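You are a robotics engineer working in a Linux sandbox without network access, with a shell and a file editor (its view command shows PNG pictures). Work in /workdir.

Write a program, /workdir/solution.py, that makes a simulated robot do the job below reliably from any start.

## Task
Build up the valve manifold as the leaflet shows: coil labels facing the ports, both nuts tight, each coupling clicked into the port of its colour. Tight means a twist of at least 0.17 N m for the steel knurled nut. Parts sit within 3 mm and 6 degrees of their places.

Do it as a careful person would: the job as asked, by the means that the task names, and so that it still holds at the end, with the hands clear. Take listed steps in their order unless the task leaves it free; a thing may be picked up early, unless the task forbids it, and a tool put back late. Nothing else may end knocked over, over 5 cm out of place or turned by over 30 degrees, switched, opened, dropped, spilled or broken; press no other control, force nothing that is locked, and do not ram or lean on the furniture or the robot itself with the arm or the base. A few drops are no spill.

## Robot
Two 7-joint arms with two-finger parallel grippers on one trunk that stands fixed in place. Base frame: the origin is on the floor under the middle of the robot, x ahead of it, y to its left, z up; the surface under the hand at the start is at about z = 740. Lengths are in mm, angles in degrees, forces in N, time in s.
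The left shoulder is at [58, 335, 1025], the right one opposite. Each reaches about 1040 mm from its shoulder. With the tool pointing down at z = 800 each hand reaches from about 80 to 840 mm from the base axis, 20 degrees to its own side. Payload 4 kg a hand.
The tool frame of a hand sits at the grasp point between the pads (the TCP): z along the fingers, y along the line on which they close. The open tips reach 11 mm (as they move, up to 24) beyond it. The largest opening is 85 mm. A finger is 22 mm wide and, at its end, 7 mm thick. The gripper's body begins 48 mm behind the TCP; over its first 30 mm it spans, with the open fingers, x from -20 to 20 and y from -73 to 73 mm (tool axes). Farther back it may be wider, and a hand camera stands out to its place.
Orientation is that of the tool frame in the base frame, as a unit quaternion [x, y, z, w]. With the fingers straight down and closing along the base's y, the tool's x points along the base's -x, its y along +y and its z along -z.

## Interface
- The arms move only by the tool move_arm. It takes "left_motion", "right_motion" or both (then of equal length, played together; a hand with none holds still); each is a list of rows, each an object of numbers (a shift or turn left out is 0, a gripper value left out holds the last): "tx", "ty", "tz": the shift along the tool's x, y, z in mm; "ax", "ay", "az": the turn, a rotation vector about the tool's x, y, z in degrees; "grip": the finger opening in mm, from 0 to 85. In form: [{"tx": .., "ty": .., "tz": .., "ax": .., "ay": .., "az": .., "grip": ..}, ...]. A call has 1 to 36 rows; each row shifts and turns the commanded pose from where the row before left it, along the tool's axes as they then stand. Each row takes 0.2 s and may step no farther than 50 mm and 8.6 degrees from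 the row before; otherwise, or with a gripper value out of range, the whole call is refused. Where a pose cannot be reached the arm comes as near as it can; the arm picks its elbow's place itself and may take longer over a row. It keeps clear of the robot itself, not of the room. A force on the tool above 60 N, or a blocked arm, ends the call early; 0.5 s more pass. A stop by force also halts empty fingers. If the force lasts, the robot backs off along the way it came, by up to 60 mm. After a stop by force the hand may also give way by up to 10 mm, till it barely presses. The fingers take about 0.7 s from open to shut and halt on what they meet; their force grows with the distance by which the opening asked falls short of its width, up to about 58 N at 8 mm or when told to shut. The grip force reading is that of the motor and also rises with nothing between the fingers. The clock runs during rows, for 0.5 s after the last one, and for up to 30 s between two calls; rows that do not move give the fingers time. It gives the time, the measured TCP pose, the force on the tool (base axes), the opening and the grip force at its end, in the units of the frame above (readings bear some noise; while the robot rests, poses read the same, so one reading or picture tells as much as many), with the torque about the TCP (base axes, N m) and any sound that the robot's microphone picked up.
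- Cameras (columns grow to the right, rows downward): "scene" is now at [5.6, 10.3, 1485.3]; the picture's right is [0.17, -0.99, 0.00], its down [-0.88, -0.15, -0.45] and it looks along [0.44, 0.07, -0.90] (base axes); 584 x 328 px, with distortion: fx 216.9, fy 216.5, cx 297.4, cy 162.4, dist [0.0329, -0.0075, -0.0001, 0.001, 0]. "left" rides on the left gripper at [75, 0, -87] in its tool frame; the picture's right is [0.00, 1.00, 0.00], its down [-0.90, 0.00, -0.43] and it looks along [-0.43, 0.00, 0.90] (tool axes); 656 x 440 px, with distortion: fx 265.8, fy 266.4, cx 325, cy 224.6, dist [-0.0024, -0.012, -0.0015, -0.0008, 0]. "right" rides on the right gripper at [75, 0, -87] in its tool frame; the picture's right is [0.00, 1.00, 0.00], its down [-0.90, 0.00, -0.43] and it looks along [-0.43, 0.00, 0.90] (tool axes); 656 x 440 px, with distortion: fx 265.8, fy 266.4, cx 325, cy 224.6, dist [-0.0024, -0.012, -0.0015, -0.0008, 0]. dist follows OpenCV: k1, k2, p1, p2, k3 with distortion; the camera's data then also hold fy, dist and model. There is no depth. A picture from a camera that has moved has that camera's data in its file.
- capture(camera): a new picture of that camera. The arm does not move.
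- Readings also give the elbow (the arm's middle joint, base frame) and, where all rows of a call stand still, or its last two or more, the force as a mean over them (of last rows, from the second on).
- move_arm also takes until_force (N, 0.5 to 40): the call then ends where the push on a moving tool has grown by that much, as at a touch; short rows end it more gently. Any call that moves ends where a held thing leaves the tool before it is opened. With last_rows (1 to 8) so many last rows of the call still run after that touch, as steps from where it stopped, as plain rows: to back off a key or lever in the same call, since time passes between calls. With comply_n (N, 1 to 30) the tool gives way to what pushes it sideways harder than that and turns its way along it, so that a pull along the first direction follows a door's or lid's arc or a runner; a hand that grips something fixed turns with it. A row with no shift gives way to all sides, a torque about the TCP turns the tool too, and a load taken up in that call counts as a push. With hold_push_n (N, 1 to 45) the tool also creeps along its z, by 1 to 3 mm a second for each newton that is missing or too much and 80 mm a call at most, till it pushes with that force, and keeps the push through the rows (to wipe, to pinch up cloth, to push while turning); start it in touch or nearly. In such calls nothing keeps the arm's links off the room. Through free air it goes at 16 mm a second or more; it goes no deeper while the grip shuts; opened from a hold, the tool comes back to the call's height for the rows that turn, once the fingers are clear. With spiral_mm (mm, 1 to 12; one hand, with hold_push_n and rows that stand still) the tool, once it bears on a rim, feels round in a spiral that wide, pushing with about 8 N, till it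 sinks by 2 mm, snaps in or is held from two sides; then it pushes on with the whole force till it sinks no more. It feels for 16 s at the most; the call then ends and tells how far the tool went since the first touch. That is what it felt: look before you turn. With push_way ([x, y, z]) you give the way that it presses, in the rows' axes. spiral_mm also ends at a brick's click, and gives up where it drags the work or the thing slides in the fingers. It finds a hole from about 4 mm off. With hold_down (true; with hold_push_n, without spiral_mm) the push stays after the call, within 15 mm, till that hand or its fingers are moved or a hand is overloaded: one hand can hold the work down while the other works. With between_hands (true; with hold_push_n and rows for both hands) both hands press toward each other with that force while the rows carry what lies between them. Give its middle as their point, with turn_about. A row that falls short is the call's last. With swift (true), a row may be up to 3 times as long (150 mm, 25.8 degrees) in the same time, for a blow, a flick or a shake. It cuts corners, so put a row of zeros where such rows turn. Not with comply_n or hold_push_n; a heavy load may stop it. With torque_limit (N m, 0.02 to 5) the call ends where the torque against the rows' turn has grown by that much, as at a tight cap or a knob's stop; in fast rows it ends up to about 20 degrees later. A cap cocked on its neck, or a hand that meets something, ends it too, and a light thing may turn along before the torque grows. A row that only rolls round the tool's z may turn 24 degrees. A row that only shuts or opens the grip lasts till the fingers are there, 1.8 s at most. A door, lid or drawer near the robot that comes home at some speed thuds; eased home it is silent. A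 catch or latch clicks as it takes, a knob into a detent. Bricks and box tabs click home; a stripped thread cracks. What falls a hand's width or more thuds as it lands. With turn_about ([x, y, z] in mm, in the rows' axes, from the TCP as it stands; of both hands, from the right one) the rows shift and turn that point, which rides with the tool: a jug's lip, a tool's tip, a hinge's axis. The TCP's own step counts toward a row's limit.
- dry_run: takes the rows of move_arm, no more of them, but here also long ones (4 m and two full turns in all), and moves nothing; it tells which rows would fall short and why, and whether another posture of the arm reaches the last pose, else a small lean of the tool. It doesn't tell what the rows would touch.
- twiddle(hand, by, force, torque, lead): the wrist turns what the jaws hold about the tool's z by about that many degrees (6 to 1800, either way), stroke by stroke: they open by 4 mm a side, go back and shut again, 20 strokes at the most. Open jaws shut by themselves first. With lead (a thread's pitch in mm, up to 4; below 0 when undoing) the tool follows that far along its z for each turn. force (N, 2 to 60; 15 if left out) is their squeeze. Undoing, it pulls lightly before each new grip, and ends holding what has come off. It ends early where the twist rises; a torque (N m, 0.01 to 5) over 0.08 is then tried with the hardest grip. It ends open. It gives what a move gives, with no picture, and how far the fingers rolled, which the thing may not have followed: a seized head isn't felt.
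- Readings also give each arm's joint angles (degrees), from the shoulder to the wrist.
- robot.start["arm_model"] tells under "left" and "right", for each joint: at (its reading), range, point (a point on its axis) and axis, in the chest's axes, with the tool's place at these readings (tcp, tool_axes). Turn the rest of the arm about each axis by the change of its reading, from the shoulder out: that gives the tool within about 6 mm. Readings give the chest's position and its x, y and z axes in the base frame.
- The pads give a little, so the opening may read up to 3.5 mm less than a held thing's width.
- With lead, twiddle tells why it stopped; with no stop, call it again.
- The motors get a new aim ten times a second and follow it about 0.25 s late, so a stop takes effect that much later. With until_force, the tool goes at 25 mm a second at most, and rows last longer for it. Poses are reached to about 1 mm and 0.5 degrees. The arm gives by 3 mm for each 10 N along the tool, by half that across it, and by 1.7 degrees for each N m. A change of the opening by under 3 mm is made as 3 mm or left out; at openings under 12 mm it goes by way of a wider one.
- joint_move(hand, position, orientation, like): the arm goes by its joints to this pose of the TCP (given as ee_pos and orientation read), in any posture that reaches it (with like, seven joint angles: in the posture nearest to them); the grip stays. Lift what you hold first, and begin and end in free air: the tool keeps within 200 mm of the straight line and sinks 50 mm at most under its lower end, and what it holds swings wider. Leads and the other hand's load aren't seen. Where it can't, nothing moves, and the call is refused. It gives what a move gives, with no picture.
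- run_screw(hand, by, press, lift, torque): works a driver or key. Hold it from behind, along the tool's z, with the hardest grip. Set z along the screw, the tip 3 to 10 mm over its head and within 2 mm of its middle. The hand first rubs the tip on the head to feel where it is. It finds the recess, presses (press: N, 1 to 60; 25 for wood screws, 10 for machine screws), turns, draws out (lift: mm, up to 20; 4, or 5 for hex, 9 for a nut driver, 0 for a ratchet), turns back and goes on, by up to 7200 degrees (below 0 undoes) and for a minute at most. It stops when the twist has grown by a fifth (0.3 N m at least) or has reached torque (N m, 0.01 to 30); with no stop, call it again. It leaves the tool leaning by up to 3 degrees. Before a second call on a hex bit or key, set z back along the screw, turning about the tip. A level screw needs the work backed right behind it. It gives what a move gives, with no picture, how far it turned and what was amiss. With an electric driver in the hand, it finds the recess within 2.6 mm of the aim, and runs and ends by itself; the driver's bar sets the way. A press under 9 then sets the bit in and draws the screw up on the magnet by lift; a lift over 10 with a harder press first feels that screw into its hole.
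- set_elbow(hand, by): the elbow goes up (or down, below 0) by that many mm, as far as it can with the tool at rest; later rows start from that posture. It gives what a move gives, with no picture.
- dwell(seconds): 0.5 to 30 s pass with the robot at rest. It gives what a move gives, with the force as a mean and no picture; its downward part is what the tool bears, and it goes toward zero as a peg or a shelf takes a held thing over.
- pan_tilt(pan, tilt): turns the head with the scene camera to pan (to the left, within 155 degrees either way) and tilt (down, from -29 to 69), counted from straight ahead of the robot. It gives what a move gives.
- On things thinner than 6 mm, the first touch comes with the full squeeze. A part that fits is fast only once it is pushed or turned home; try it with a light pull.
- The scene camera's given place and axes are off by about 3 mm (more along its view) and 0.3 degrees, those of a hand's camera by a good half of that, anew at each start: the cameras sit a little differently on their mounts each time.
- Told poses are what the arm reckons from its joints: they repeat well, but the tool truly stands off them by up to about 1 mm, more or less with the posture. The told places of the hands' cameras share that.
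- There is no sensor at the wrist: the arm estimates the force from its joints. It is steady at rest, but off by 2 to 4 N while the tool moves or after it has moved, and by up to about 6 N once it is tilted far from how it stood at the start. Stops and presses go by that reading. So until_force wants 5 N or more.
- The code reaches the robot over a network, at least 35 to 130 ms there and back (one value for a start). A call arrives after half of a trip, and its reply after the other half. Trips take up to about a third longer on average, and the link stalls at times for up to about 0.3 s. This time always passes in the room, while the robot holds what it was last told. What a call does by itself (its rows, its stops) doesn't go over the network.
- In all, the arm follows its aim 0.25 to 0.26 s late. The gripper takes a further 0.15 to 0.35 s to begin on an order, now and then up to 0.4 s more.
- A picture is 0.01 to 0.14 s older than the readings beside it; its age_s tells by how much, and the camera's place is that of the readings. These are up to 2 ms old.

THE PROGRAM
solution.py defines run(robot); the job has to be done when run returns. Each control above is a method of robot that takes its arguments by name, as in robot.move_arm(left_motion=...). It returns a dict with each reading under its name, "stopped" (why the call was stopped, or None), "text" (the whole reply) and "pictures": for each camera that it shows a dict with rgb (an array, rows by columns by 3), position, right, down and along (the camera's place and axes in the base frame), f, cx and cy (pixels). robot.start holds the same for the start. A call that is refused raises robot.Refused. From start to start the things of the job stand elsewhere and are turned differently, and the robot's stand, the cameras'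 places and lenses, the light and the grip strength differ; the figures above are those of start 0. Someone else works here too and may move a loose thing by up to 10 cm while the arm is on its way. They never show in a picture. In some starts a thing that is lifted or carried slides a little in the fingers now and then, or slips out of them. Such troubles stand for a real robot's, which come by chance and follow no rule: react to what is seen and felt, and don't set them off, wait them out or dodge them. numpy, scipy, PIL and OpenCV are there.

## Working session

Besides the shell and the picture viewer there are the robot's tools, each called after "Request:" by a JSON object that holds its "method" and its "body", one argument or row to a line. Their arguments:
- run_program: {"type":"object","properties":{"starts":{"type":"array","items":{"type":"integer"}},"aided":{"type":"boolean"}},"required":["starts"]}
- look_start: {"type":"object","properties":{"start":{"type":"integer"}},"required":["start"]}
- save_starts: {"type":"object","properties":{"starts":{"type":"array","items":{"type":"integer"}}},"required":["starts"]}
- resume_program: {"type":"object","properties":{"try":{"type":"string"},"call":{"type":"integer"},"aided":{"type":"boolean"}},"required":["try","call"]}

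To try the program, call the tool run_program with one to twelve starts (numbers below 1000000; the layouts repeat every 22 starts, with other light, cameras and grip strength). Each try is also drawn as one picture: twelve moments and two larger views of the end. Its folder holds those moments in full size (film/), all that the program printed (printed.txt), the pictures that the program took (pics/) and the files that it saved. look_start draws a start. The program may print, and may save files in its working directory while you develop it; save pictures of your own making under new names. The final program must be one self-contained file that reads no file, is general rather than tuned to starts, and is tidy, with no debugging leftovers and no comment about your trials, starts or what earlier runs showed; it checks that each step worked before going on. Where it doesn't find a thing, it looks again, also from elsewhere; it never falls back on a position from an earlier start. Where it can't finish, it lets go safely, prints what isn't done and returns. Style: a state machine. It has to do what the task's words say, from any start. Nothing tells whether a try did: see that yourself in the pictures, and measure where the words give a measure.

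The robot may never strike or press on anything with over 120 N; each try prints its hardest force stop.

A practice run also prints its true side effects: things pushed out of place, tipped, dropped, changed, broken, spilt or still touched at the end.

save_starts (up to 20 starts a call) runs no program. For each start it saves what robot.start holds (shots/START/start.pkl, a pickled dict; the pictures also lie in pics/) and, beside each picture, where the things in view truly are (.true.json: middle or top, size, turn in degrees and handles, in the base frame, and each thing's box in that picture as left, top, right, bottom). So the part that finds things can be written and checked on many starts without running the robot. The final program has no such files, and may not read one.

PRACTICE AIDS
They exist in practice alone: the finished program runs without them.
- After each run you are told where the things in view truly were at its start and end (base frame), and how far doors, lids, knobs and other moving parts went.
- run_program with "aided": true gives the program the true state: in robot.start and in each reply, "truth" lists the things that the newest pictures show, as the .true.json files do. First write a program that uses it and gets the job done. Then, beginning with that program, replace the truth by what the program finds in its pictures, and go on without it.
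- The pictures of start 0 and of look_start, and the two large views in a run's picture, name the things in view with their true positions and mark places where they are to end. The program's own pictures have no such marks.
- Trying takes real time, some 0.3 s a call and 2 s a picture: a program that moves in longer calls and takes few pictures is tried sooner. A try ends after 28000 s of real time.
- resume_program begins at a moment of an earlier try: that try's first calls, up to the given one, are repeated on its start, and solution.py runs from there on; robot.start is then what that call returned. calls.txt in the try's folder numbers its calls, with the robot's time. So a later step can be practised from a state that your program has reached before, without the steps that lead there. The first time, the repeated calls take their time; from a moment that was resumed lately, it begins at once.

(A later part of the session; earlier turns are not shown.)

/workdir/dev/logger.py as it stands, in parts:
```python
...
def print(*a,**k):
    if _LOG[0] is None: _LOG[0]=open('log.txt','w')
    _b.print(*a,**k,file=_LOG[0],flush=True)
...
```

Request:
{"method": "run_program", "body": {
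  "starts": [511,512,513,514,515,516,517,518,519,520,521]
}}

```text
start 511: the program ran to its end; ended at 1221 s after 528 calls; force stops 0; side effects: none; picture: runs/042_start511/film.png
truly, at the start (base frame, mm): valve plunger middle [726.0, 112.0, 758.0], turned -44.0 degrees; brass core tube middle [539.0, -117.0, 765.0], turned -99.0 degrees; black solenoid coil middle [666.0, -313.0, 758.0], turned -56.0 degrees; valve plunger middle [496.0, -55.0, 758.0], turned 10.0 degrees; brass core tube middle [547.0, -52.0, 765.0], turned 98.0 degrees; black solenoid coil middle [623.0, -441.0, 758.0], turned 81.0 degrees; valve plunger middle [678.0, 322.0, 758.0], turned 124.0 degrees; brass core tube middle [463.0, 113.0, 765.0], turned 119.0 degrees; black solenoid coil middle [462.0, -187.0, 758.0], turned -84.0 degrees; red clamp bar middle [775.0, -166.0, 746.0], turned 90.0 degrees; blue outlet coupling middle [456.0, 39.0, 748.0], turned -165.0 degrees; red outlet coupling middle [810.0, 251.0, 748.0], turned -82.0 degrees; green outlet coupling middle [543.0, 23.0, 748.0], turned 30.0 degrees; steel knurled nut middle [796.0, -329.0, 748.0], turned 174.0 degrees; steel knurled nut middle [575.0, -277.0, 748.0], turned -17.0 degrees; valve parts holder middle [605.0, 145.0, 749.0], turned -90.0 degrees
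truly, at the end (base frame, mm): brass core tube middle [667.0, -164.0, 790.0], turned -99.0 degrees; black solenoid coil middle [674.0, -110.0, 788.0], turned -90.0 degrees; brass core tube middle [667.0, -56.0, 790.0], turned 84.0 degrees; black solenoid coil middle [673.0, -165.0, 788.0], turned -90.0 degrees; brass core tube middle [667.0, -110.0, 790.0], turned 103.0 degrees; black solenoid coil middle [673.0, -56.0, 788.0], turned -90.0 degrees; red clamp bar middle [667.0, -111.0, 812.0], turned 90.0 degrees; blue outlet coupling middle [624.0, -56.0, 781.0], turned -180.0 degrees; red outlet coupling middle [624.0, -110.0, 781.0], turned -169.0 degrees; green outlet coupling middle [623.0, -164.0, 781.0], turned 179.0 degrees; steel knurled nut middle [667.0, -208.0, 826.0], turned -154.0 degrees; steel knurled nut middle [667.0, -12.0, 826.0], turned -1.0 degrees; valve parts holder middle [605.0, 145.0, 749.0], turned -90.0 degrees
The manifold is built up.

start 512: the program ran to its end; ended at 1482 s after 596 calls; force stops 0; side effects: none; picture: runs/042_start512/film.png
truly, at the start (base frame, mm): valve plunger middle [544.0, -38.0, 758.0], turned -55.0 degrees; brass core tube middle [714.0, 10.0, 765.0], turned 127.0 degrees; black solenoid coil middle [719.0, -442.0, 758.0], turned -170.0 degrees; valve plunger middle [510.0, 35.0, 758.0], turned 67.0 degrees; brass core tube middle [349.0, 162.0, 765.0], turned -162.0 degrees; black solenoid coil middle [420.0, -384.0, 758.0], turned 169.0 degrees; valve plunger middle [649.0, 82.0, 758.0], turned -23.0 degrees; brass core tube middle [705.0, -157.0, 765.0], turned 152.0 degrees; black solenoid coil middle [674.0, -286.0, 758.0], turned 52.0 degrees; red clamp bar middle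 [415.0, -67.0, 746.0], turned 106.0 degrees; blue outlet coupling middle [715.0, 158.0, 748.0], turned 66.0 degrees; red outlet coupling middle [664.0, -105.0, 748.0], turned -37.0 degrees; green outlet coupling middle [663.0, -45.0, 748.0], turned -111.0 degrees; steel knurled nut middle [557.0, -327.0, 748.0], turned -175.0 degrees; steel knurled nut middle [381.0, -233.0, 748.0], turned 129.0 degrees; valve parts holder middle [555.0, 145.0, 749.0], turned -90.0 degrees
truly, at the end (base frame, mm): brass core tube middle [617.0, -110.0, 790.0], turned 127.0 degrees; black solenoid coil middle [624.0, -56.0, 788.0], turned -91.0 degrees; black solenoid coil middle [623.0, -164.0, 788.0], turned -90.0 degrees; brass core tube middle [617.0, -57.0, 790.0], turned 167.0 degrees; black solenoid coil middle [623.0, -111.0, 788.0], turned -90.0 degrees; red clamp bar middle [617.0, -111.0, 812.0], turned 90.0 degrees; blue outlet coupling middle [573.0, -56.0, 781.0], turned -180.0 degrees; red outlet coupling middle [573.0, -110.0, 781.0], turned 167.0 degrees; green outlet coupling middle [573.0, -164.0, 781.0], turned -98.0 degrees; steel knurled nut middle [617.0, -12.0, 827.0], turned -142.0 degrees; steel knurled nut middle [617.0, -208.0, 826.0], turned 48.0 degrees; valve parts holder middle [555.0, 145.0, 749.0], turned -90.0 degrees
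Hitch: the clamp bar is not where it was
The manifold is built up.

start 513: the program ran to its end; ended at 1337 s after 586 calls; force stops 0; side effects: none; picture: runs/042_start513/film.png
truly, at the start (base frame, mm): valve plunger middle [512.0, 35.0, 758.0], turned -49.0 degrees; brass core tube middle [761.0, 38.0, 765.0], turned -21.0 degrees; black solenoid coil middle [568.0, -419.0, 758.0], turned -88.0 degrees; valve plunger middle [823.0, 96.0, 758.0], turned 111.0 degrees; brass core tube middle [412.0, -121.0, 765.0], turned 149.0 degrees; black solenoid coil middle [512.0, -224.0, 758.0], turned -98.0 degrees; valve plunger middle [482.0, -143.0, 758.0], turned 86.0 degrees; brass core tube middle [578.0, 193.0, 765.0], turned 70.0 degrees; black solenoid coil middle [688.0, -543.0, 758.0], turned 72.0 degrees; red clamp bar middle [736.0, -228.0, 746.0], turned 88.0 degrees; blue outlet coupling middle [693.0, 31.0, 748.0], turned -112.0 degrees; red outlet coupling middle [685.0, -36.0, 748.0], turned 50.0 degrees; green outlet coupling middle [514.0, -64.0, 748.0], turned -139.0 degrees; steel knurled nut middle [598.0, -369.0, 748.0], turned -160.0 degrees; steel knurled nut middle [690.0, -462.0, 748.0], turned -58.0 degrees; valve parts holder middle [605.0, 45.0, 749.0], turned -90.0 degrees
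truly, at the end (base frame, mm): brass core tube middle [667.0, -210.0, 790.0], turned -20.0 degrees; black solenoid coil middle [673.0, -210.0, 788.0], turned -90.0 degrees; brass core tube middle [667.0, -156.0, 790.0], turned 149.0 degrees; black solenoid coil middle [673.0, -156.0, 788.0], turned -90.0 degrees; brass core tube middle [667.0, -264.0, 790.0], turned 11.0 degrees; black solenoid coil middle [674.0, -265.0, 788.0], turned -90.0 degrees; red clamp bar middle [668.0, -209.0, 812.0], turned 90.0 degrees; blue outlet coupling middle [623.0, -156.0, 781.0], turned -180.0 degrees; red outlet coupling middle [624.0, -210.0, 781.0], turned 101.0 degrees; green outlet coupling middle [623.0, -264.0, 781.0], turned 179.0 degrees; steel knurled nut middle [667.0, -308.0, 826.0], turned 121.0 degrees; steel knurled nut middle [667.0, -112.0, 827.0], turned 0.0 degrees; valve parts holder middle [605.0, 45.0, 749.0], turned -90.0 degrees
The manifold is built up.

start 514: the program ran to its end; ended at 1356 s after 575 calls; force stops 0; side effects: none; picture: runs/042_start514/film.png
truly, at the start (base frame, mm): valve plunger middle [434.0, 35.0, 758.0], turned 26.0 degrees; brass core tube middle [636.0, 191.0, 765.0], turned -40.0 degrees; black solenoid coil middle [386.0, -61.0, 758.0], turned 24.0 degrees; valve plunger middle [767.0, 57.0, 758.0], turned -144.0 degrees; brass core tube middle [444.0, -42.0, 765.0], turned 51.0 degrees; black solenoid coil middle [748.0, -393.0, 758.0], turned 21.0 degrees; valve plunger middle [622.0, 320.0, 758.0], turned 79.0 degrees; brass core tube middle [751.0, 157.0, 765.0], turned 154.0 degrees; black solenoid coil middle [593.0, -294.0, 758.0], turned 10.0 degrees; red clamp bar middle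 [719.0, -118.0, 746.0], turned 91.0 degrees; blue outlet coupling middle [396.0, 223.0, 748.0], turned -171.0 degrees; red outlet coupling middle [437.0, 302.0, 748.0], turned -29.0 degrees; green outlet coupling middle [507.0, 53.0, 748.0], turned -140.0 degrees; steel knurled nut middle [673.0, -166.0, 748.0], turned -11.0 degrees; steel knurled nut middle [675.0, 51.0, 748.0], turned -165.0 degrees; valve parts holder middle [555.0, 195.0, 749.0], turned -90.0 degrees
truly, at the end (base frame, mm): brass core tube middle [617.0, -6.0, 790.0], turned -54.0 degrees; black solenoid coil middle [623.0, -60.0, 788.0], turned -91.0 degrees; brass core tube middle [617.0, -60.0, 790.0], turned 66.0 degrees; black solenoid coil middle [623.0, -114.0, 788.0], turned -90.0 degrees; brass core tube middle [617.0, -114.0, 790.0], turned 134.0 degrees; black solenoid coil middle [623.0, -6.0, 788.0], turned -91.0 degrees; red clamp bar middle [617.0, -59.0, 812.0], turned 90.0 degrees; blue outlet coupling middle [574.0, -6.0, 781.0], turned -168.0 degrees; red outlet coupling middle [573.0, -60.0, 781.0], turned 169.0 degrees; green outlet coupling middle [573.0, -114.0, 781.0], turned -100.0 degrees; steel knurled nut middle [617.0, 38.0, 827.0], turned 24.0 degrees; steel knurled nut middle [617.0, -158.0, 826.0], turned -127.0 degrees; valve parts holder middle [555.0, 195.0, 749.0], turned -90.0 degrees
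The manifold is built up.

start 515: the program ran to its end; ended at 1968 s after 909 calls; force stops 0; side effects: none; picture: runs/042_start515/film.png
truly, at the start (base frame, mm): valve plunger middle [469.0, -30.0, 758.0], turned 131.0 degrees; brass core tube middle [455.0, -75.0, 765.0], turned 155.0 degrees; black solenoid coil middle [400.0, -423.0, 758.0], turned 5.0 degrees; brass core tube middle [534.0, -189.0, 765.0], turned 103.0 degrees; black solenoid coil middle [490.0, -251.0, 758.0], turned 158.0 degrees; valve plunger middle [383.0, 59.0, 758.0], turned 178.0 degrees; brass core tube middle [580.0, 161.0, 765.0], turned -20.0 degrees; black solenoid coil middle [700.0, -299.0, 758.0], turned -133.0 degrees; red clamp bar middle [844.0, 47.0, 746.0], turned -39.0 degrees; blue outlet coupling middle [672.0, -123.0, 748.0], turned 89.0 degrees; red outlet coupling middle [394.0, -2.0, 748.0], turned -115.0 degrees; green outlet coupling middle [706.0, 8.0, 748.0], turned 106.0 degrees; steel knurled nut middle [780.0, -179.0, 748.0], turned -46.0 degrees; steel knurled nut middle [497.0, -449.0, 748.0], turned -42.0 degrees; valve parts holder middle [555.0, 45.0, 749.0], turned -90.0 degrees
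truly, at the end (base frame, mm): black solenoid coil middle [624.0, -264.0, 788.0], turned -90.0 degrees; black solenoid coil middle [623.0, -156.0, 788.0], turned -90.0 degrees; black solenoid coil middle [623.0, -210.0, 788.0], turned -90.0 degrees; red clamp bar middle [617.0, -211.0, 812.0], turned -90.0 degrees; blue outlet coupling middle [573.0, -156.0, 781.0], turned -100.0 degrees; red outlet coupling middle [573.0, -210.0, 781.0], turned 179.0 degrees; steel knurled nut middle [617.0, -112.0, 826.0], turned -68.0 degrees; steel knurled nut middle [617.0, -308.0, 826.0], turned -45.0 degrees; valve parts holder middle [555.0, 45.0, 749.0], turned -90.0 degrees
Hitch: the right hand was stopped: stopped in row 6 (right hand): the held thing left the tool; the commanded pose is now the measured one
Hitch: the left hand was stopped: stopped in row 10 (left hand): the held thing left the tool; the commanded pose is now the measured one
Hitch: the left hand was stopped: stopped in row 5 (left hand): the held thing left the tool; the commanded pose is now the measured one
Hitch: the left hand was stopped: stopped in row 5 (left hand): the held thing left the tool; the commanded pose is now the measured one
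Hitch: the right hand was stopped: stopped in row 6 (right hand): the held thing left the tool; the commanded pose is now the measured one
Hitch: the green coupling goes in too far, as if it were upside down
Hitch: the blue coupling has slid in the fingers
The manifold is built up.

start 516: the program ran to its end; ended at 1686 s after 671 calls; force stops 0; side effects: none; picture: runs/042_start516/film.png
truly, at the start (base frame, mm): valve plunger middle [757.0, 50.0, 758.0], turned -167.0 degrees; brass core tube middle [469.0, -23.0, 765.0], turned 28.0 degrees; black solenoid coil middle [411.0, -185.0, 758.0], turned 99.0 degrees; valve plunger middle [763.0, -50.0, 758.0], turned -72.0 degrees; brass core tube middle [463.0, -249.0, 765.0], turned -167.0 degrees; black solenoid coil middle [397.0, -251.0, 758.0], turned 53.0 degrees; brass core tube middle [480.0, -152.0, 765.0], turned -28.0 degrees; black solenoid coil middle [508.0, -365.0, 758.0], turned -15.0 degrees; red clamp bar middle [721.0, -299.0, 746.0], turned -84.0 degrees; blue outlet coupling middle [721.0, -51.0, 748.0], turned 96.0 degrees; red outlet coupling middle [672.0, -252.0, 748.0], turned -88.0 degrees; green outlet coupling middle [531.0, -185.0, 748.0], turned -116.0 degrees; steel knurled nut middle [594.0, -384.0, 748.0], turned 69.0 degrees; steel knurled nut middle [424.0, -431.0, 748.0], turned -100.0 degrees; valve parts holder middle [555.0, 45.0, 749.0], turned -90.0 degrees
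truly, at the end (base frame, mm): brass core tube middle [618.0, -156.0, 790.0], turned 14.0 degrees; black solenoid coil middle [624.0, -210.0, 788.0], turned -90.0 degrees; brass core tube middle [617.0, -264.0, 790.0], turned -166.0 degrees; black solenoid coil middle [624.0, -264.0, 788.0], turned -90.0 degrees; brass core tube middle [617.0, -210.0, 790.0], turned -22.0 degrees; black solenoid coil middle [624.0, -156.0, 788.0], turned -90.0 degrees; red clamp bar middle [617.0, -210.0, 812.0], turned -90.0 degrees; blue outlet coupling middle [573.0, -156.0, 781.0], turned -180.0 degrees; red outlet coupling middle [573.0, -210.0, 781.0], turned 169.0 degrees; green outlet coupling middle [573.0, -264.0, 781.0], turned 11.0 degrees; steel knurled nut middle [617.0, -112.0, 826.0], turned 81.0 degrees; steel knurled nut middle [617.0, -308.0, 826.0], turned -139.0 degrees; valve parts holder middle [555.0, 45.0, 749.0], turned -90.0 degrees
Hitch: the left hand was stopped: stopped (left hand): the held thing left the tool; the commanded pose is now the measured one
The manifold is built up.

start 517: the program ran to its end; ended at 1675 s after 1194 calls; force stops 0; side effects: none; picture: runs/042_start517/film.png
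truly, at the start (base frame, mm): valve plunger middle [471.0, -107.0, 758.0], turned -92.0 degrees; brass core tube middle [698.0, 214.0, 765.0], turned -119.0 degrees; black solenoid coil middle [435.0, -183.0, 758.0], turned 84.0 degrees; valve plunger middle [529.0, -109.0, 745.0], turned 80.0 degrees; brass core tube middle [695.0, 102.0, 765.0], turned -172.0 degrees; black solenoid coil middle [755.0, -468.0, 758.0], turned 16.0 degrees; valve plunger middle [709.0, -68.0, 758.0], turned -103.0 degrees; brass core tube middle [752.0, -89.0, 765.0], turned 4.0 degrees; black solenoid coil middle [440.0, -265.0, 758.0], turned 89.0 degrees; red clamp bar middle [683.0, -206.0, 746.0], turned -93.0 degrees; blue outlet coupling middle [486.0, -45.0, 748.0], turned -164.0 degrees; red outlet coupling middle [466.0, 115.0, 748.0], turned 96.0 degrees; green outlet coupling middle [652.0, 166.0, 748.0], turned 75.0 degrees; steel knurled nut middle [768.0, -35.0, 748.0], turned 25.0 degrees; steel knurled nut middle [614.0, -394.0, 748.0], turned -47.0 degrees; valve parts holder middle [555.0, 95.0, 749.0], turned -90.0 degrees
truly, at the end (base frame, mm): brass core tube middle [617.0, -160.0, 790.0], turned 166.0 degrees; black solenoid coil middle [435.0, -183.0, 758.0], turned 84.0 degrees; black solenoid coil middle [755.0, -468.0, 758.0], turned 16.0 degrees; brass core tube middle [617.0, -106.0, 790.0], turned 3.0 degrees; black solenoid coil middle [440.0, -265.0, 758.0], turned 89.0 degrees; red clamp bar middle [683.0, -206.0, 746.0], turned -93.0 degrees; blue outlet coupling middle [486.0, -45.0, 748.0], turned -164.0 degrees; red outlet coupling middle [466.0, 115.0, 748.0], turned 96.0 degrees; green outlet coupling middle [652.0, 166.0, 748.0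], turned 75.0 degrees; steel knurled nut middle [768.0, -35.0, 748.0], turned 25.0 degrees; steel knurled nut middle [614.0, -394.0, 748.0], turned -47.0 degrees; valve parts holder middle [555.0, 95.0, 749.0], turned -90.0 degrees
Hitch: the left hand was stopped: stopped in row 7 (left hand): the held thing left the tool; the commanded pose is now the measured one
Hitch: no core tube is found within reach
Hitch: no core tube is found within reach
Hitch: no core tube is found within reach
Hitch: no core tube is found within reach
Hitch: no core tube is found within reach
Hitch: no core tube is found within reach
Hitch: no core tube is found within reach
Hitch: no core tube is found within reach
Hitch: no core tube is found within reach
Hitch: no core tube is found within reach
Hitch: no core tube is found within reach
Not done: fit core tube
Not done: fit coil
Not done: fit coil
Not done: fit coil
Not done: fit clamp bar
Not done: square up coil
Not done: square up coil
Not done: square up coil
Not done: fit nut
Not done: run down nut
Not done: fit nut
Not done: tighten nut
Not done: tighten nut
Not done: tighten nut
Not done: fit green coupling
Not done: click in green coupling
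Not done: fit red coupling
Not done: click in red coupling
Not done: fit blue coupling
Not done: click in blue coupling
Not done: check the assembly

start 518: the program ran to its end; ended at 1853 s after 863 calls; force stops 0; side effects: none; picture: runs/042_start518/film.png
truly, at the start (base frame, mm): valve plunger middle [688.0, 46.0, 758.0], turned -21.0 degrees; brass core tube middle [768.0, -141.0, 765.0], turned 89.0 degrees; black solenoid coil middle [592.0, -499.0, 758.0], turned 20.0 degrees; valve plunger middle [559.0, -131.0, 758.0], turned 116.0 degrees; brass core tube middle [507.0, -30.0, 765.0], turned 56.0 degrees; black solenoid coil middle [397.0, -481.0, 758.0], turned -58.0 degrees; valve plunger middle [685.0, 11.0, 758.0], turned -84.0 degrees; brass core tube middle [822.0, 125.0, 765.0], turned 160.0 degrees; black solenoid coil middle [526.0, -249.0, 758.0], turned -32.0 degrees; red clamp bar middle [431.0, -132.0, 746.0], turned 147.0 degrees; blue outlet coupling middle [781.0, -27.0, 748.0], turned -103.0 degrees; red outlet coupling middle [752.0, 122.0, 748.0], turned 136.0 degrees; green outlet coupling middle [831.0, 42.0, 748.0], turned 77.0 degrees; steel knurled nut middle [695.0, -379.0, 748.0], turned -11.0 degrees; steel knurled nut middle [741.0, -189.0, 748.0], turned 106.0 degrees; valve parts holder middle [605.0, 45.0, 749.0], turned -90.0 degrees
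truly, at the end (base frame, mm): black solenoid coil middle [674.0, -155.0, 788.0], turned -90.0 degrees; black solenoid coil middle [674.0, -209.0, 788.0], turned -90.0 degrees; black solenoid coil middle [674.0, -263.0, 788.0], turned -90.0 degrees; red clamp bar middle [668.0, -209.0, 812.0], turned 90.0 degrees; blue outlet coupling middle [623.0, -155.0, 781.0], turned 79.0 degrees; red outlet coupling middle [623.0, -210.0, 781.0], turned -101.0 degrees; green outlet coupling middle [623.0, -264.0, 781.0], turned 146.0 degrees; steel knurled nut middle [667.0, -112.0, 827.0], turned 31.0 degrees; steel knurled nut middle [667.0, -308.0, 826.0], turned 15.0 degrees; valve parts holder middle [605.0, 45.0, 749.0], turned -90.0 degrees
Hitch: the coil is not where it was
Hitch: the green coupling is not where it was
Hitch: the green coupling is not where it was
Hitch: the green coupling is not where it was
Hitch: the blue coupling is not where it was
Hitch: the right hand was stopped: stopped in row 6 (right hand): the held thing left the tool; the commanded pose is now the measured one
Hitch: the blue coupling did not click
The manifold is built up.

start 519: the program ran to its end; ended at 1206 s after 523 calls; force stops 0; side effects: none; picture: runs/042_start519/film.png
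truly, at the start (base frame, mm): valve plunger middle [679.0, -174.0, 758.0], turned 169.0 degrees; brass core tube middle [633.0, 17.0, 765.0], turned -88.0 degrees; black solenoid coil middle [590.0, -455.0, 758.0], turned 74.0 degrees; valve plunger middle [488.0, -199.0, 758.0], turned -142.0 degrees; brass core tube middle [640.0, 66.0, 765.0], turned 157.0 degrees; black solenoid coil middle [399.0, -255.0, 758.0], turned 137.0 degrees; valve plunger middle [526.0, -117.0, 758.0], turned 91.0 degrees; brass core tube middle [515.0, -149.0, 765.0], turned -179.0 degrees; black solenoid coil middle [767.0, -425.0, 758.0], turned 2.0 degrees; red clamp bar middle [728.0, -166.0, 746.0], turned -86.0 degrees; blue outlet coupling middle [468.0, -142.0, 748.0], turned 96.0 degrees; red outlet coupling middle [502.0, -292.0, 748.0], turned -49.0 degrees; green outlet coupling middle [791.0, 8.0, 748.0], turned 50.0 degrees; steel knurled nut middle [638.0, -529.0, 748.0], turned -125.0 degrees; steel knurled nut middle [576.0, -387.0, 748.0], turned -39.0 degrees; valve parts holder middle [555.0, 45.0, 749.0], turned -90.0 degrees
truly, at the end (base frame, mm): brass core tube middle [618.0, -156.0, 790.0], turned -89.0 degrees; black solenoid coil middle [623.0, -209.0, 788.0], turned -90.0 degrees; black solenoid coil middle [624.0, -157.0, 788.0], turned -90.0 degrees; black solenoid coil middle [624.0, -264.0, 788.0], turned -90.0 degrees; red clamp bar middle [617.0, -210.0, 812.0], turned -90.0 degrees; blue outlet coupling middle [573.0, -156.0, 781.0], turned 77.0 degrees; red outlet coupling middle [573.0, -210.0, 781.0], turned -180.0 degrees; green outlet coupling middle [573.0, -264.0, 781.0], turned 165.0 degrees; steel knurled nut middle [617.0,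 -112.0, 826.0], turned -87.0 degrees; steel knurled nut middle [617.0, -308.0, 826.0], turned -70.0 degrees; valve parts holder middle [555.0, 45.0, 749.0], turned -90.0 degrees
Hitch: the blue coupling is not where it was
The manifold is built up.

start 520: the program ran to its end; ended at 1394 s after 604 calls; force stops 1, the hardest at 60 N; side effects: none; picture: runs/042_start520/film.png
truly, at the start (base frame, mm): valve plunger middle [545.0, 148.0, 758.0], turned 36.0 degrees; brass core tube middle [786.0, 49.0, 765.0], turned 6.0 degrees; black solenoid coil middle [720.0, -486.0, 758.0], turned -17.0 degrees; valve plunger middle [513.0, 156.0, 758.0], turned -112.0 degrees; brass core tube middle [508.0, -268.0, 765.0], turned -166.0 degrees; black solenoid coil middle [659.0, -608.0, 758.0], turned 6.0 degrees; valve plunger middle [769.0, -118.0, 758.0], turned 107.0 degrees; brass core tube middle [707.0, 9.0, 765.0], turned 118.0 degrees; black solenoid coil middle [585.0, -417.0, 758.0], turned -134.0 degrees; red clamp bar middle [724.0, -318.0, 746.0], turned -135.0 degrees; blue outlet coupling middle [598.0, 157.0, 748.0], turned 137.0 degrees; red outlet coupling middle [652.0, -88.0, 748.0], turned -26.0 degrees; green outlet coupling middle [710.0, -106.0, 748.0], turned 65.0 degrees; steel knurled nut middle [439.0, -123.0, 748.0], turned -132.0 degrees; steel knurled nut middle [595.0, -514.0, 748.0], turned 41.0 degrees; valve parts holder middle [555.0, 45.0, 749.0], turned -90.0 degrees
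truly, at the end (base frame, mm): black solenoid coil middle [623.0, -210.0, 788.0], turned -90.0 degrees; brass core tube middle [618.0, -156.0, 790.0], turned -165.0 degrees; black solenoid coil middle [623.0, -264.0, 788.0], turned -91.0 degrees; black solenoid coil middle [625.0, -156.0, 788.0], turned -90.0 degrees; red clamp bar middle [617.0, -211.0, 812.0], turned -90.0 degrees; blue outlet coupling middle [573.0, -156.0, 781.0], turned -170.0 degrees; red outlet coupling middle [573.0, -210.0, 781.0], turned -179.0 degrees; green outlet coupling middle [574.0, -264.0, 781.0], turned 34.0 degrees; steel knurled nut middle [617.0, -308.0, 826.0], turned 111.0 degrees; steel knurled nut middle [617.0, -112.0, 827.0], turned 87.0 degrees; valve parts holder middle [555.0, 45.0, 749.0], turned -90.0 degrees
Hitch: the right hand was stopped: stopped in row 5 (right hand): the held thing left the tool; the commanded pose is now the measured one
The manifold is built up.

start 521: the program ran to its end; ended at 1453 s after 627 calls; force stops 0; side effects: none; picture: runs/042_start521/film.png
truly, at the start (base frame, mm): valve plunger middle [719.0, -45.0, 758.0], turned -159.0 degrees; brass core tube middle [335.0, 74.0, 765.0], turned -131.0 degrees; black solenoid coil middle [691.0, -167.0, 758.0], turned 166.0 degrees; valve plunger middle [670.0, 162.0, 758.0], turned 150.0 degrees; brass core tube middle [651.0, 57.0, 765.0], turned -55.0 degrees; black solenoid coil middle [636.0, -361.0, 758.0], turned -128.0 degrees; valve plunger middle [477.0, -75.0, 758.0], turned 154.0 degrees; brass core tube middle [755.0, -15.0, 765.0], turned -154.0 degrees; black solenoid coil middle [756.0, -337.0, 758.0], turned 59.0 degrees; red clamp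 bar middle [525.0, -200.0, 746.0], turned -96.0 degrees; blue outlet coupling middle [482.0, 23.0, 748.0], turned -121.0 degrees; red outlet coupling middle [418.0, 114.0, 748.0], turned -5.0 degrees; green outlet coupling middle [735.0, 141.0, 748.0], turned 127.0 degrees; steel knurled nut middle [771.0, -256.0, 748.0], turned -177.0 degrees; steel knurled nut middle [454.0, -414.0, 748.0], turned 148.0 degrees; valve parts holder middle [555.0, 145.0, 749.0], turned -90.0 degrees
truly, at the end (base frame, mm): brass core tube middle [617.0, -110.0, 790.0], turned -171.0 degrees; black solenoid coil middle [624.0, -164.0, 788.0], turned -90.0 degrees; brass core tube middle [617.0, -56.0, 790.0], turned -56.0 degrees; black solenoid coil middle [623.0, -56.0, 788.0], turned -90.0 degrees; brass core tube middle [617.0, -164.0, 790.0], turned 146.0 degrees; black solenoid coil middle [624.0, -110.0, 788.0], turned -90.0 degrees; red clamp bar middle [618.0, -111.0, 812.0], turned -90.0 degrees; blue outlet coupling middle [572.0, -56.0, 781.0], turned -179.0 degrees; red outlet coupling middle [573.0, -110.0, 781.0], turned 16.0 degrees; green outlet coupling middle [573.0, -164.0, 781.0], turned 170.0 degrees; steel knurled nut middle [617.0, -208.0, 826.0], turned 147.0 degrees; steel knurled nut middle [617.0, -12.0, 827.0], turned -117.0 degrees; valve parts holder middle [555.0, 145.0, 749.0], turned -90.0 degrees
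Hitch: the green coupling does not go into its place
Hitch: the red coupling is not where it was
The manifold is built up.
```

```bash
cd /workdir; ls runs/042_start515/pics | tail -10; cat dev/lp.py; ls runs/042_start517/film
```

```text
962_right.json
962_right.png
964_right.json
964_right.png
966_right.json
966_right.png
969_right.json
969_right.png
971_right.json
971_right.png
# list pictures of a try between two calls, with the tool position; optionally montage some: lp.py RUN a b [n1,n2,..]
import sys,glob,json,os,numpy as np
from PIL import Image,ImageDraw
run,a,b=sys.argv[1],int(sys.argv[2]),int(sys.argv[3])
fs=sorted(glob.glob(f'runs/{run}/pics/*.json'),key=lambda f:int(os.path.basename(f).split('_')[0]))
fs=[f for f in fs if a<=int(os.path.basename(f).split('_')[0])<=b and 'true' not in f and 'scene' not in f]
if len(sys.argv)<5:
    o=[]
    for f in fs:
        j=json.load(open(f)); p,d,al=(np.array(j[k]) for k in('position','down','along'))
        x=-0.9*d-0.43*al; z=-0.43*d+0.9*al; t=p-75*x+87*z
        o.append(f"{os.path.basename(f)[:-5].replace('_right','r').replace('_left','l')}({t[0]:.0f},{t[1]:.0f},{t[2]:.0f})")
    print(*o)
else:
    ns=[int(n) for n in sys.argv[4].split(',')]; fs=[f for f in fs if int(os.path.basename(f).split('_')[0]) in ns]
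    W,H=436,330; cols=3; im=Image.new('RGB',(W*cols,H*((len(fs)+cols-1)//cols)))
    for i,f in enumerate(fs):
        p=Image.open(f[:-5]+'.png').crop((328-145,110,328+145,330)).resize((W,H),Image.LANCZOS); ImageDraw.Draw(p).text((3,3),os.path.basename(f)[:-5],fill=(255,255,0)); im.paste(p,(W*(i%cols),H*(i//cols)))
    im.save('view/lp.png')
00_0s.png
01_39s.png
02_126s.png
03_180s.png
04_255s.png
05_400s.png
06_559s.png
07_865s.png
08_1012s.png
09_1186s.png
10_1459s.png
11_1675s.png
```

View /workdir/runs/042_start517/film.png

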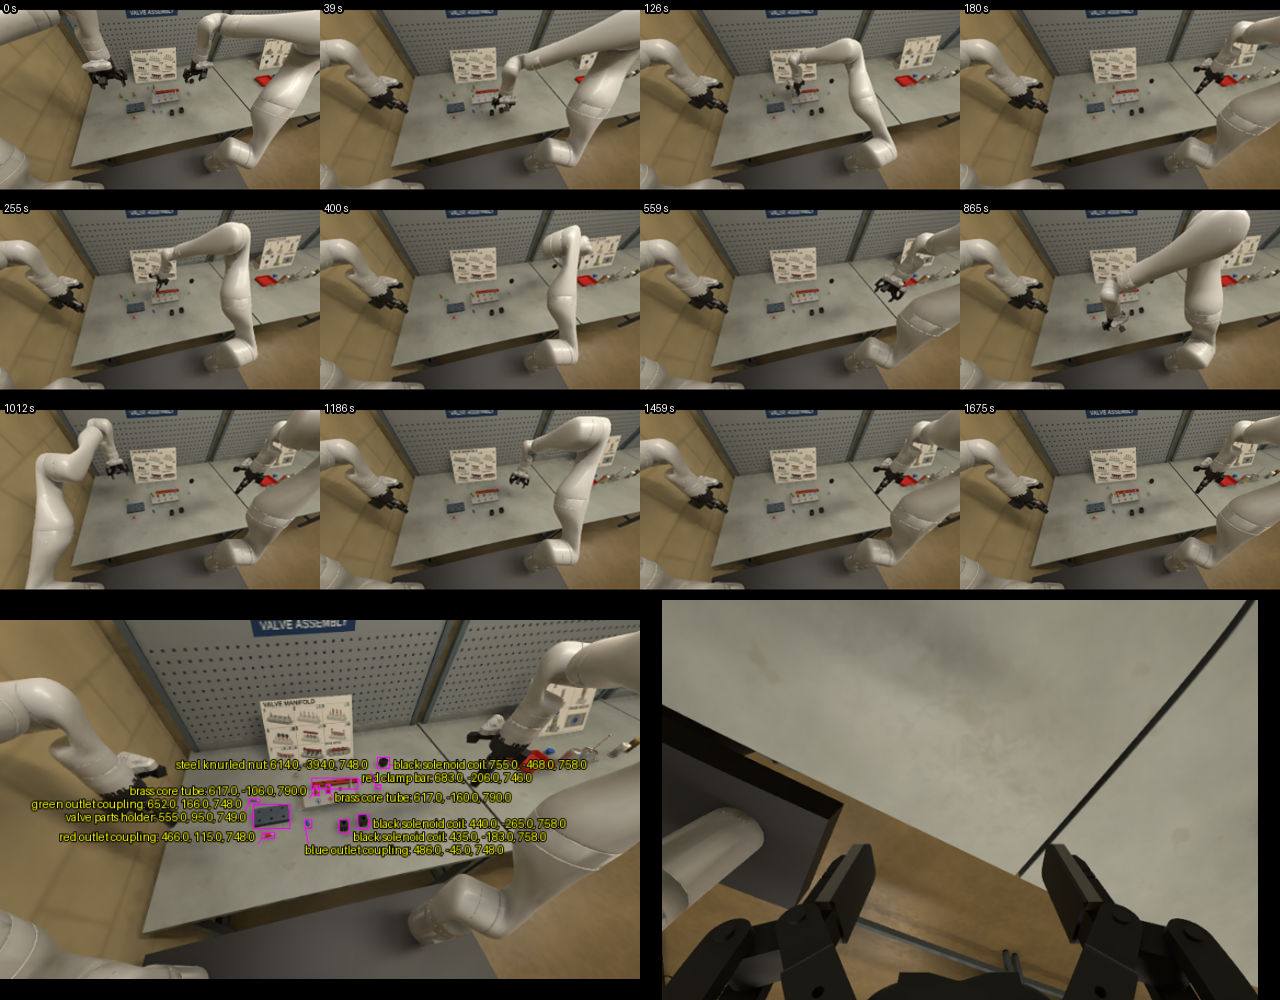

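```bash
cd /workdir && python3 dev/lp.py 042_start517 190 380; awk '$2>255 && $2<330' runs/042_start517/calls.txt | tr '\n' ';'
```

```text
190l(581,338,881) 192l(696,339,881) 194l(774,339,880) 197l(777,191,879) 199l(697,183,881) 201l(582,181,881) 203l(467,181,881) 205l(352,179,881) 207l(352,21,882) 209l(468,24,881) 211l(583,26,881) 213l(665,43,879) 218l(777,42,878) 221l(351,338,881) 224r(344,-598,879) 227r(462,-597,880) 229r(577,-596,881) 233r(693,-597,881) 235r(774,-584,880) 237r(744,-716,868) 239r(660,-731,879) 241r(575,-751,880) 243r(458,-751,879) 246r(341,-752,880) 248r(338,-905,880) 250r(457,-905,881) 252r(548,-878,879) 254r(635,-857,868) 257r(723,-842,848) 263r(695,-441,881) 265r(775,-435,879) 268r(774,-288,879) 270r(697,-286,881) 272r(582,-286,881) 274r(467,-285,880) 276r(353,-285,881) 278r(349,-443,881) 280r(465,-442,881) 282r(580,-441,881) 284r(583,-128,880) 286r(697,-130,881) 288r(778,-140,879) 291r(468,-127,881) 293r(353,-125,881) 296r(601,3,847) 298r(625,52,847) 300r(736,-26,849) 302r(710,-74,848) 305r(757,-58,861) 307r(719,-22,861) 309r(634,-116,862) 311r(674,-155,862) 314l(696,208,850) 316l(695,209,814) 318l(696,208,789) 323l(611,-160,875) 330l(611,-161,874) 332l(583,25,882) 334l(665,44,879) 338l(778,42,880) 340l(776,190,879) 343l(697,183,881) 345l(581,182,881) 347l(467,181,881) 349l(352,179,881) 351l(352,21,881) 353l(467,24,880) 355l(465,338,881) 357l(351,338,881) 359l(581,339,881) 361l(696,338,880) 363l(774,339,879) 369r(344,-598,880) 371r(461,-597,881) 373r(577,-596,881) 377r(693,-597,881) 379r(774,-584,880)
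133 262.6 s move_arm;134 266.2 s move_arm;135 266.3 s capture;136 268.6 s move_arm;137 268.6 s capture;138 270.5 s move_arm;139 270.6 s capture;140 272.0 s move_arm;141 273.8 s move_arm;142 275.8 s move_arm;143 277.2 s move_arm;144 282.4 s move_arm;145 282.5 s capture;146 287.6 s move_arm;147 293.2 s move_arm;148 293.3 s capture;149 295.1 s move_arm;150 295.2 s capture;151 297.0 s move_arm;152 297.1 s capture;153 299.1 s move_arm;154 299.2 s capture;155 305.0 s move_arm;156 306.1 s move_arm;157 312.9 s joint_move;158 314.9 s move_arm;159 315.0 s capture;160 316.8 s move_arm;161 316.9 s capture;162 318.7 s move_arm;163 318.8 s capture;164 320.4 s move_arm;165 320.5 s capture;166 322.5 s move_arm;167 322.6 s capture;168 324.4 s move_arm;169 324.4 s capture;170 326.3 s move_arm;171 326.4 s capture;172 328.2 s move_arm;173 328.2 s capture;
```

View /workdir/runs/042_start515/pics/966_right.png

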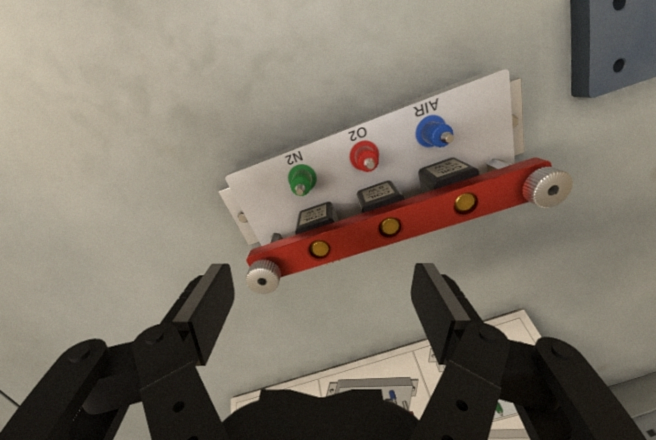

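```bash
cd /workdir && python3 dev/lp.py 042_start517 120 200; python3 - <<'E'
import glob,os
from PIL import Image,ImageDraw
fs=sorted(glob.glob('runs/042_start517/pics/*.png'),key=lambda f:int(os.path.basename(f).split('_')[0]))
fs=[f for f in fs if 140<=int(os.path.basename(f).split('_')[0])<=166 and 'scene' not in f]
print([os.path.basename(f) for f in fs])
fs=fs[-9:]
W,H=492,330
im=Image.new('RGB',(W*3,H*3))
for i,f in enumerate(fs):
    p=Image.open(f).resize((W,H),Image.LANCZOS); ImageDraw.Draw(p).text((3,3),os.path.basename(f),fill=(255,255,0)); im.paste(p,(W*(i%3),H*(i//3)))
im.save('view/517a.png')
E
```

```text
120l(508,-104,828) 122l(508,-104,793) 124l(507,-104,767) 129l(598,-204,858) 137l(598,-203,855) 141r(749,-91,851) 143r(751,-94,815) 145r(751,-94,790) 150r(615,-110,875) 158r(616,-110,876) 161l(691,105,850) 164l(690,106,815) 166l(690,106,791) 172l(680,5,880) 176r(593,-122,882) 178r(681,-151,880) 180r(703,-87,879) 182r(592,-25,881) 188l(466,338,881) 190l(581,338,881) 192l(696,339,881) 194l(774,339,880) 197l(777,191,879) 199l(697,183,881)
['141_right.png', '143_right.png', '145_right.png', '150_right.png', '158_right.png', '161_left.png', '164_left.png', '166_left.png']
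```

```bash
cd /workdir && cat > dev/mont.py <<'E'
import glob,os,sys
from PIL import Image,ImageDraw
run=sys.argv[1]; ns=[int(n) for n in sys.argv[2].split(',')]; out=sys.argv[3]
fs=[f for n in ns for f in glob.glob(f'runs/{run}/pics/{n:03d}_*.png') if 'scene' not in f]
W,H=656,440; c=2
im=Image.new('RGB',(W*c,H*((len(fs)+c-1)//c)))
for i,f in enumerate(fs):
    p=Image.open(f).convert('RGB'); ImageDraw.Draw(p).text((3,3),os.path.basename(f),fill=(255,255,0)); im.paste(p,(W*(i%c),H*(i//c)))
im.save(out)
E
python3 dev/mont.py 042_start517 166,172,176,178,180,182 view/517b.png
```

```text
(no output)
```

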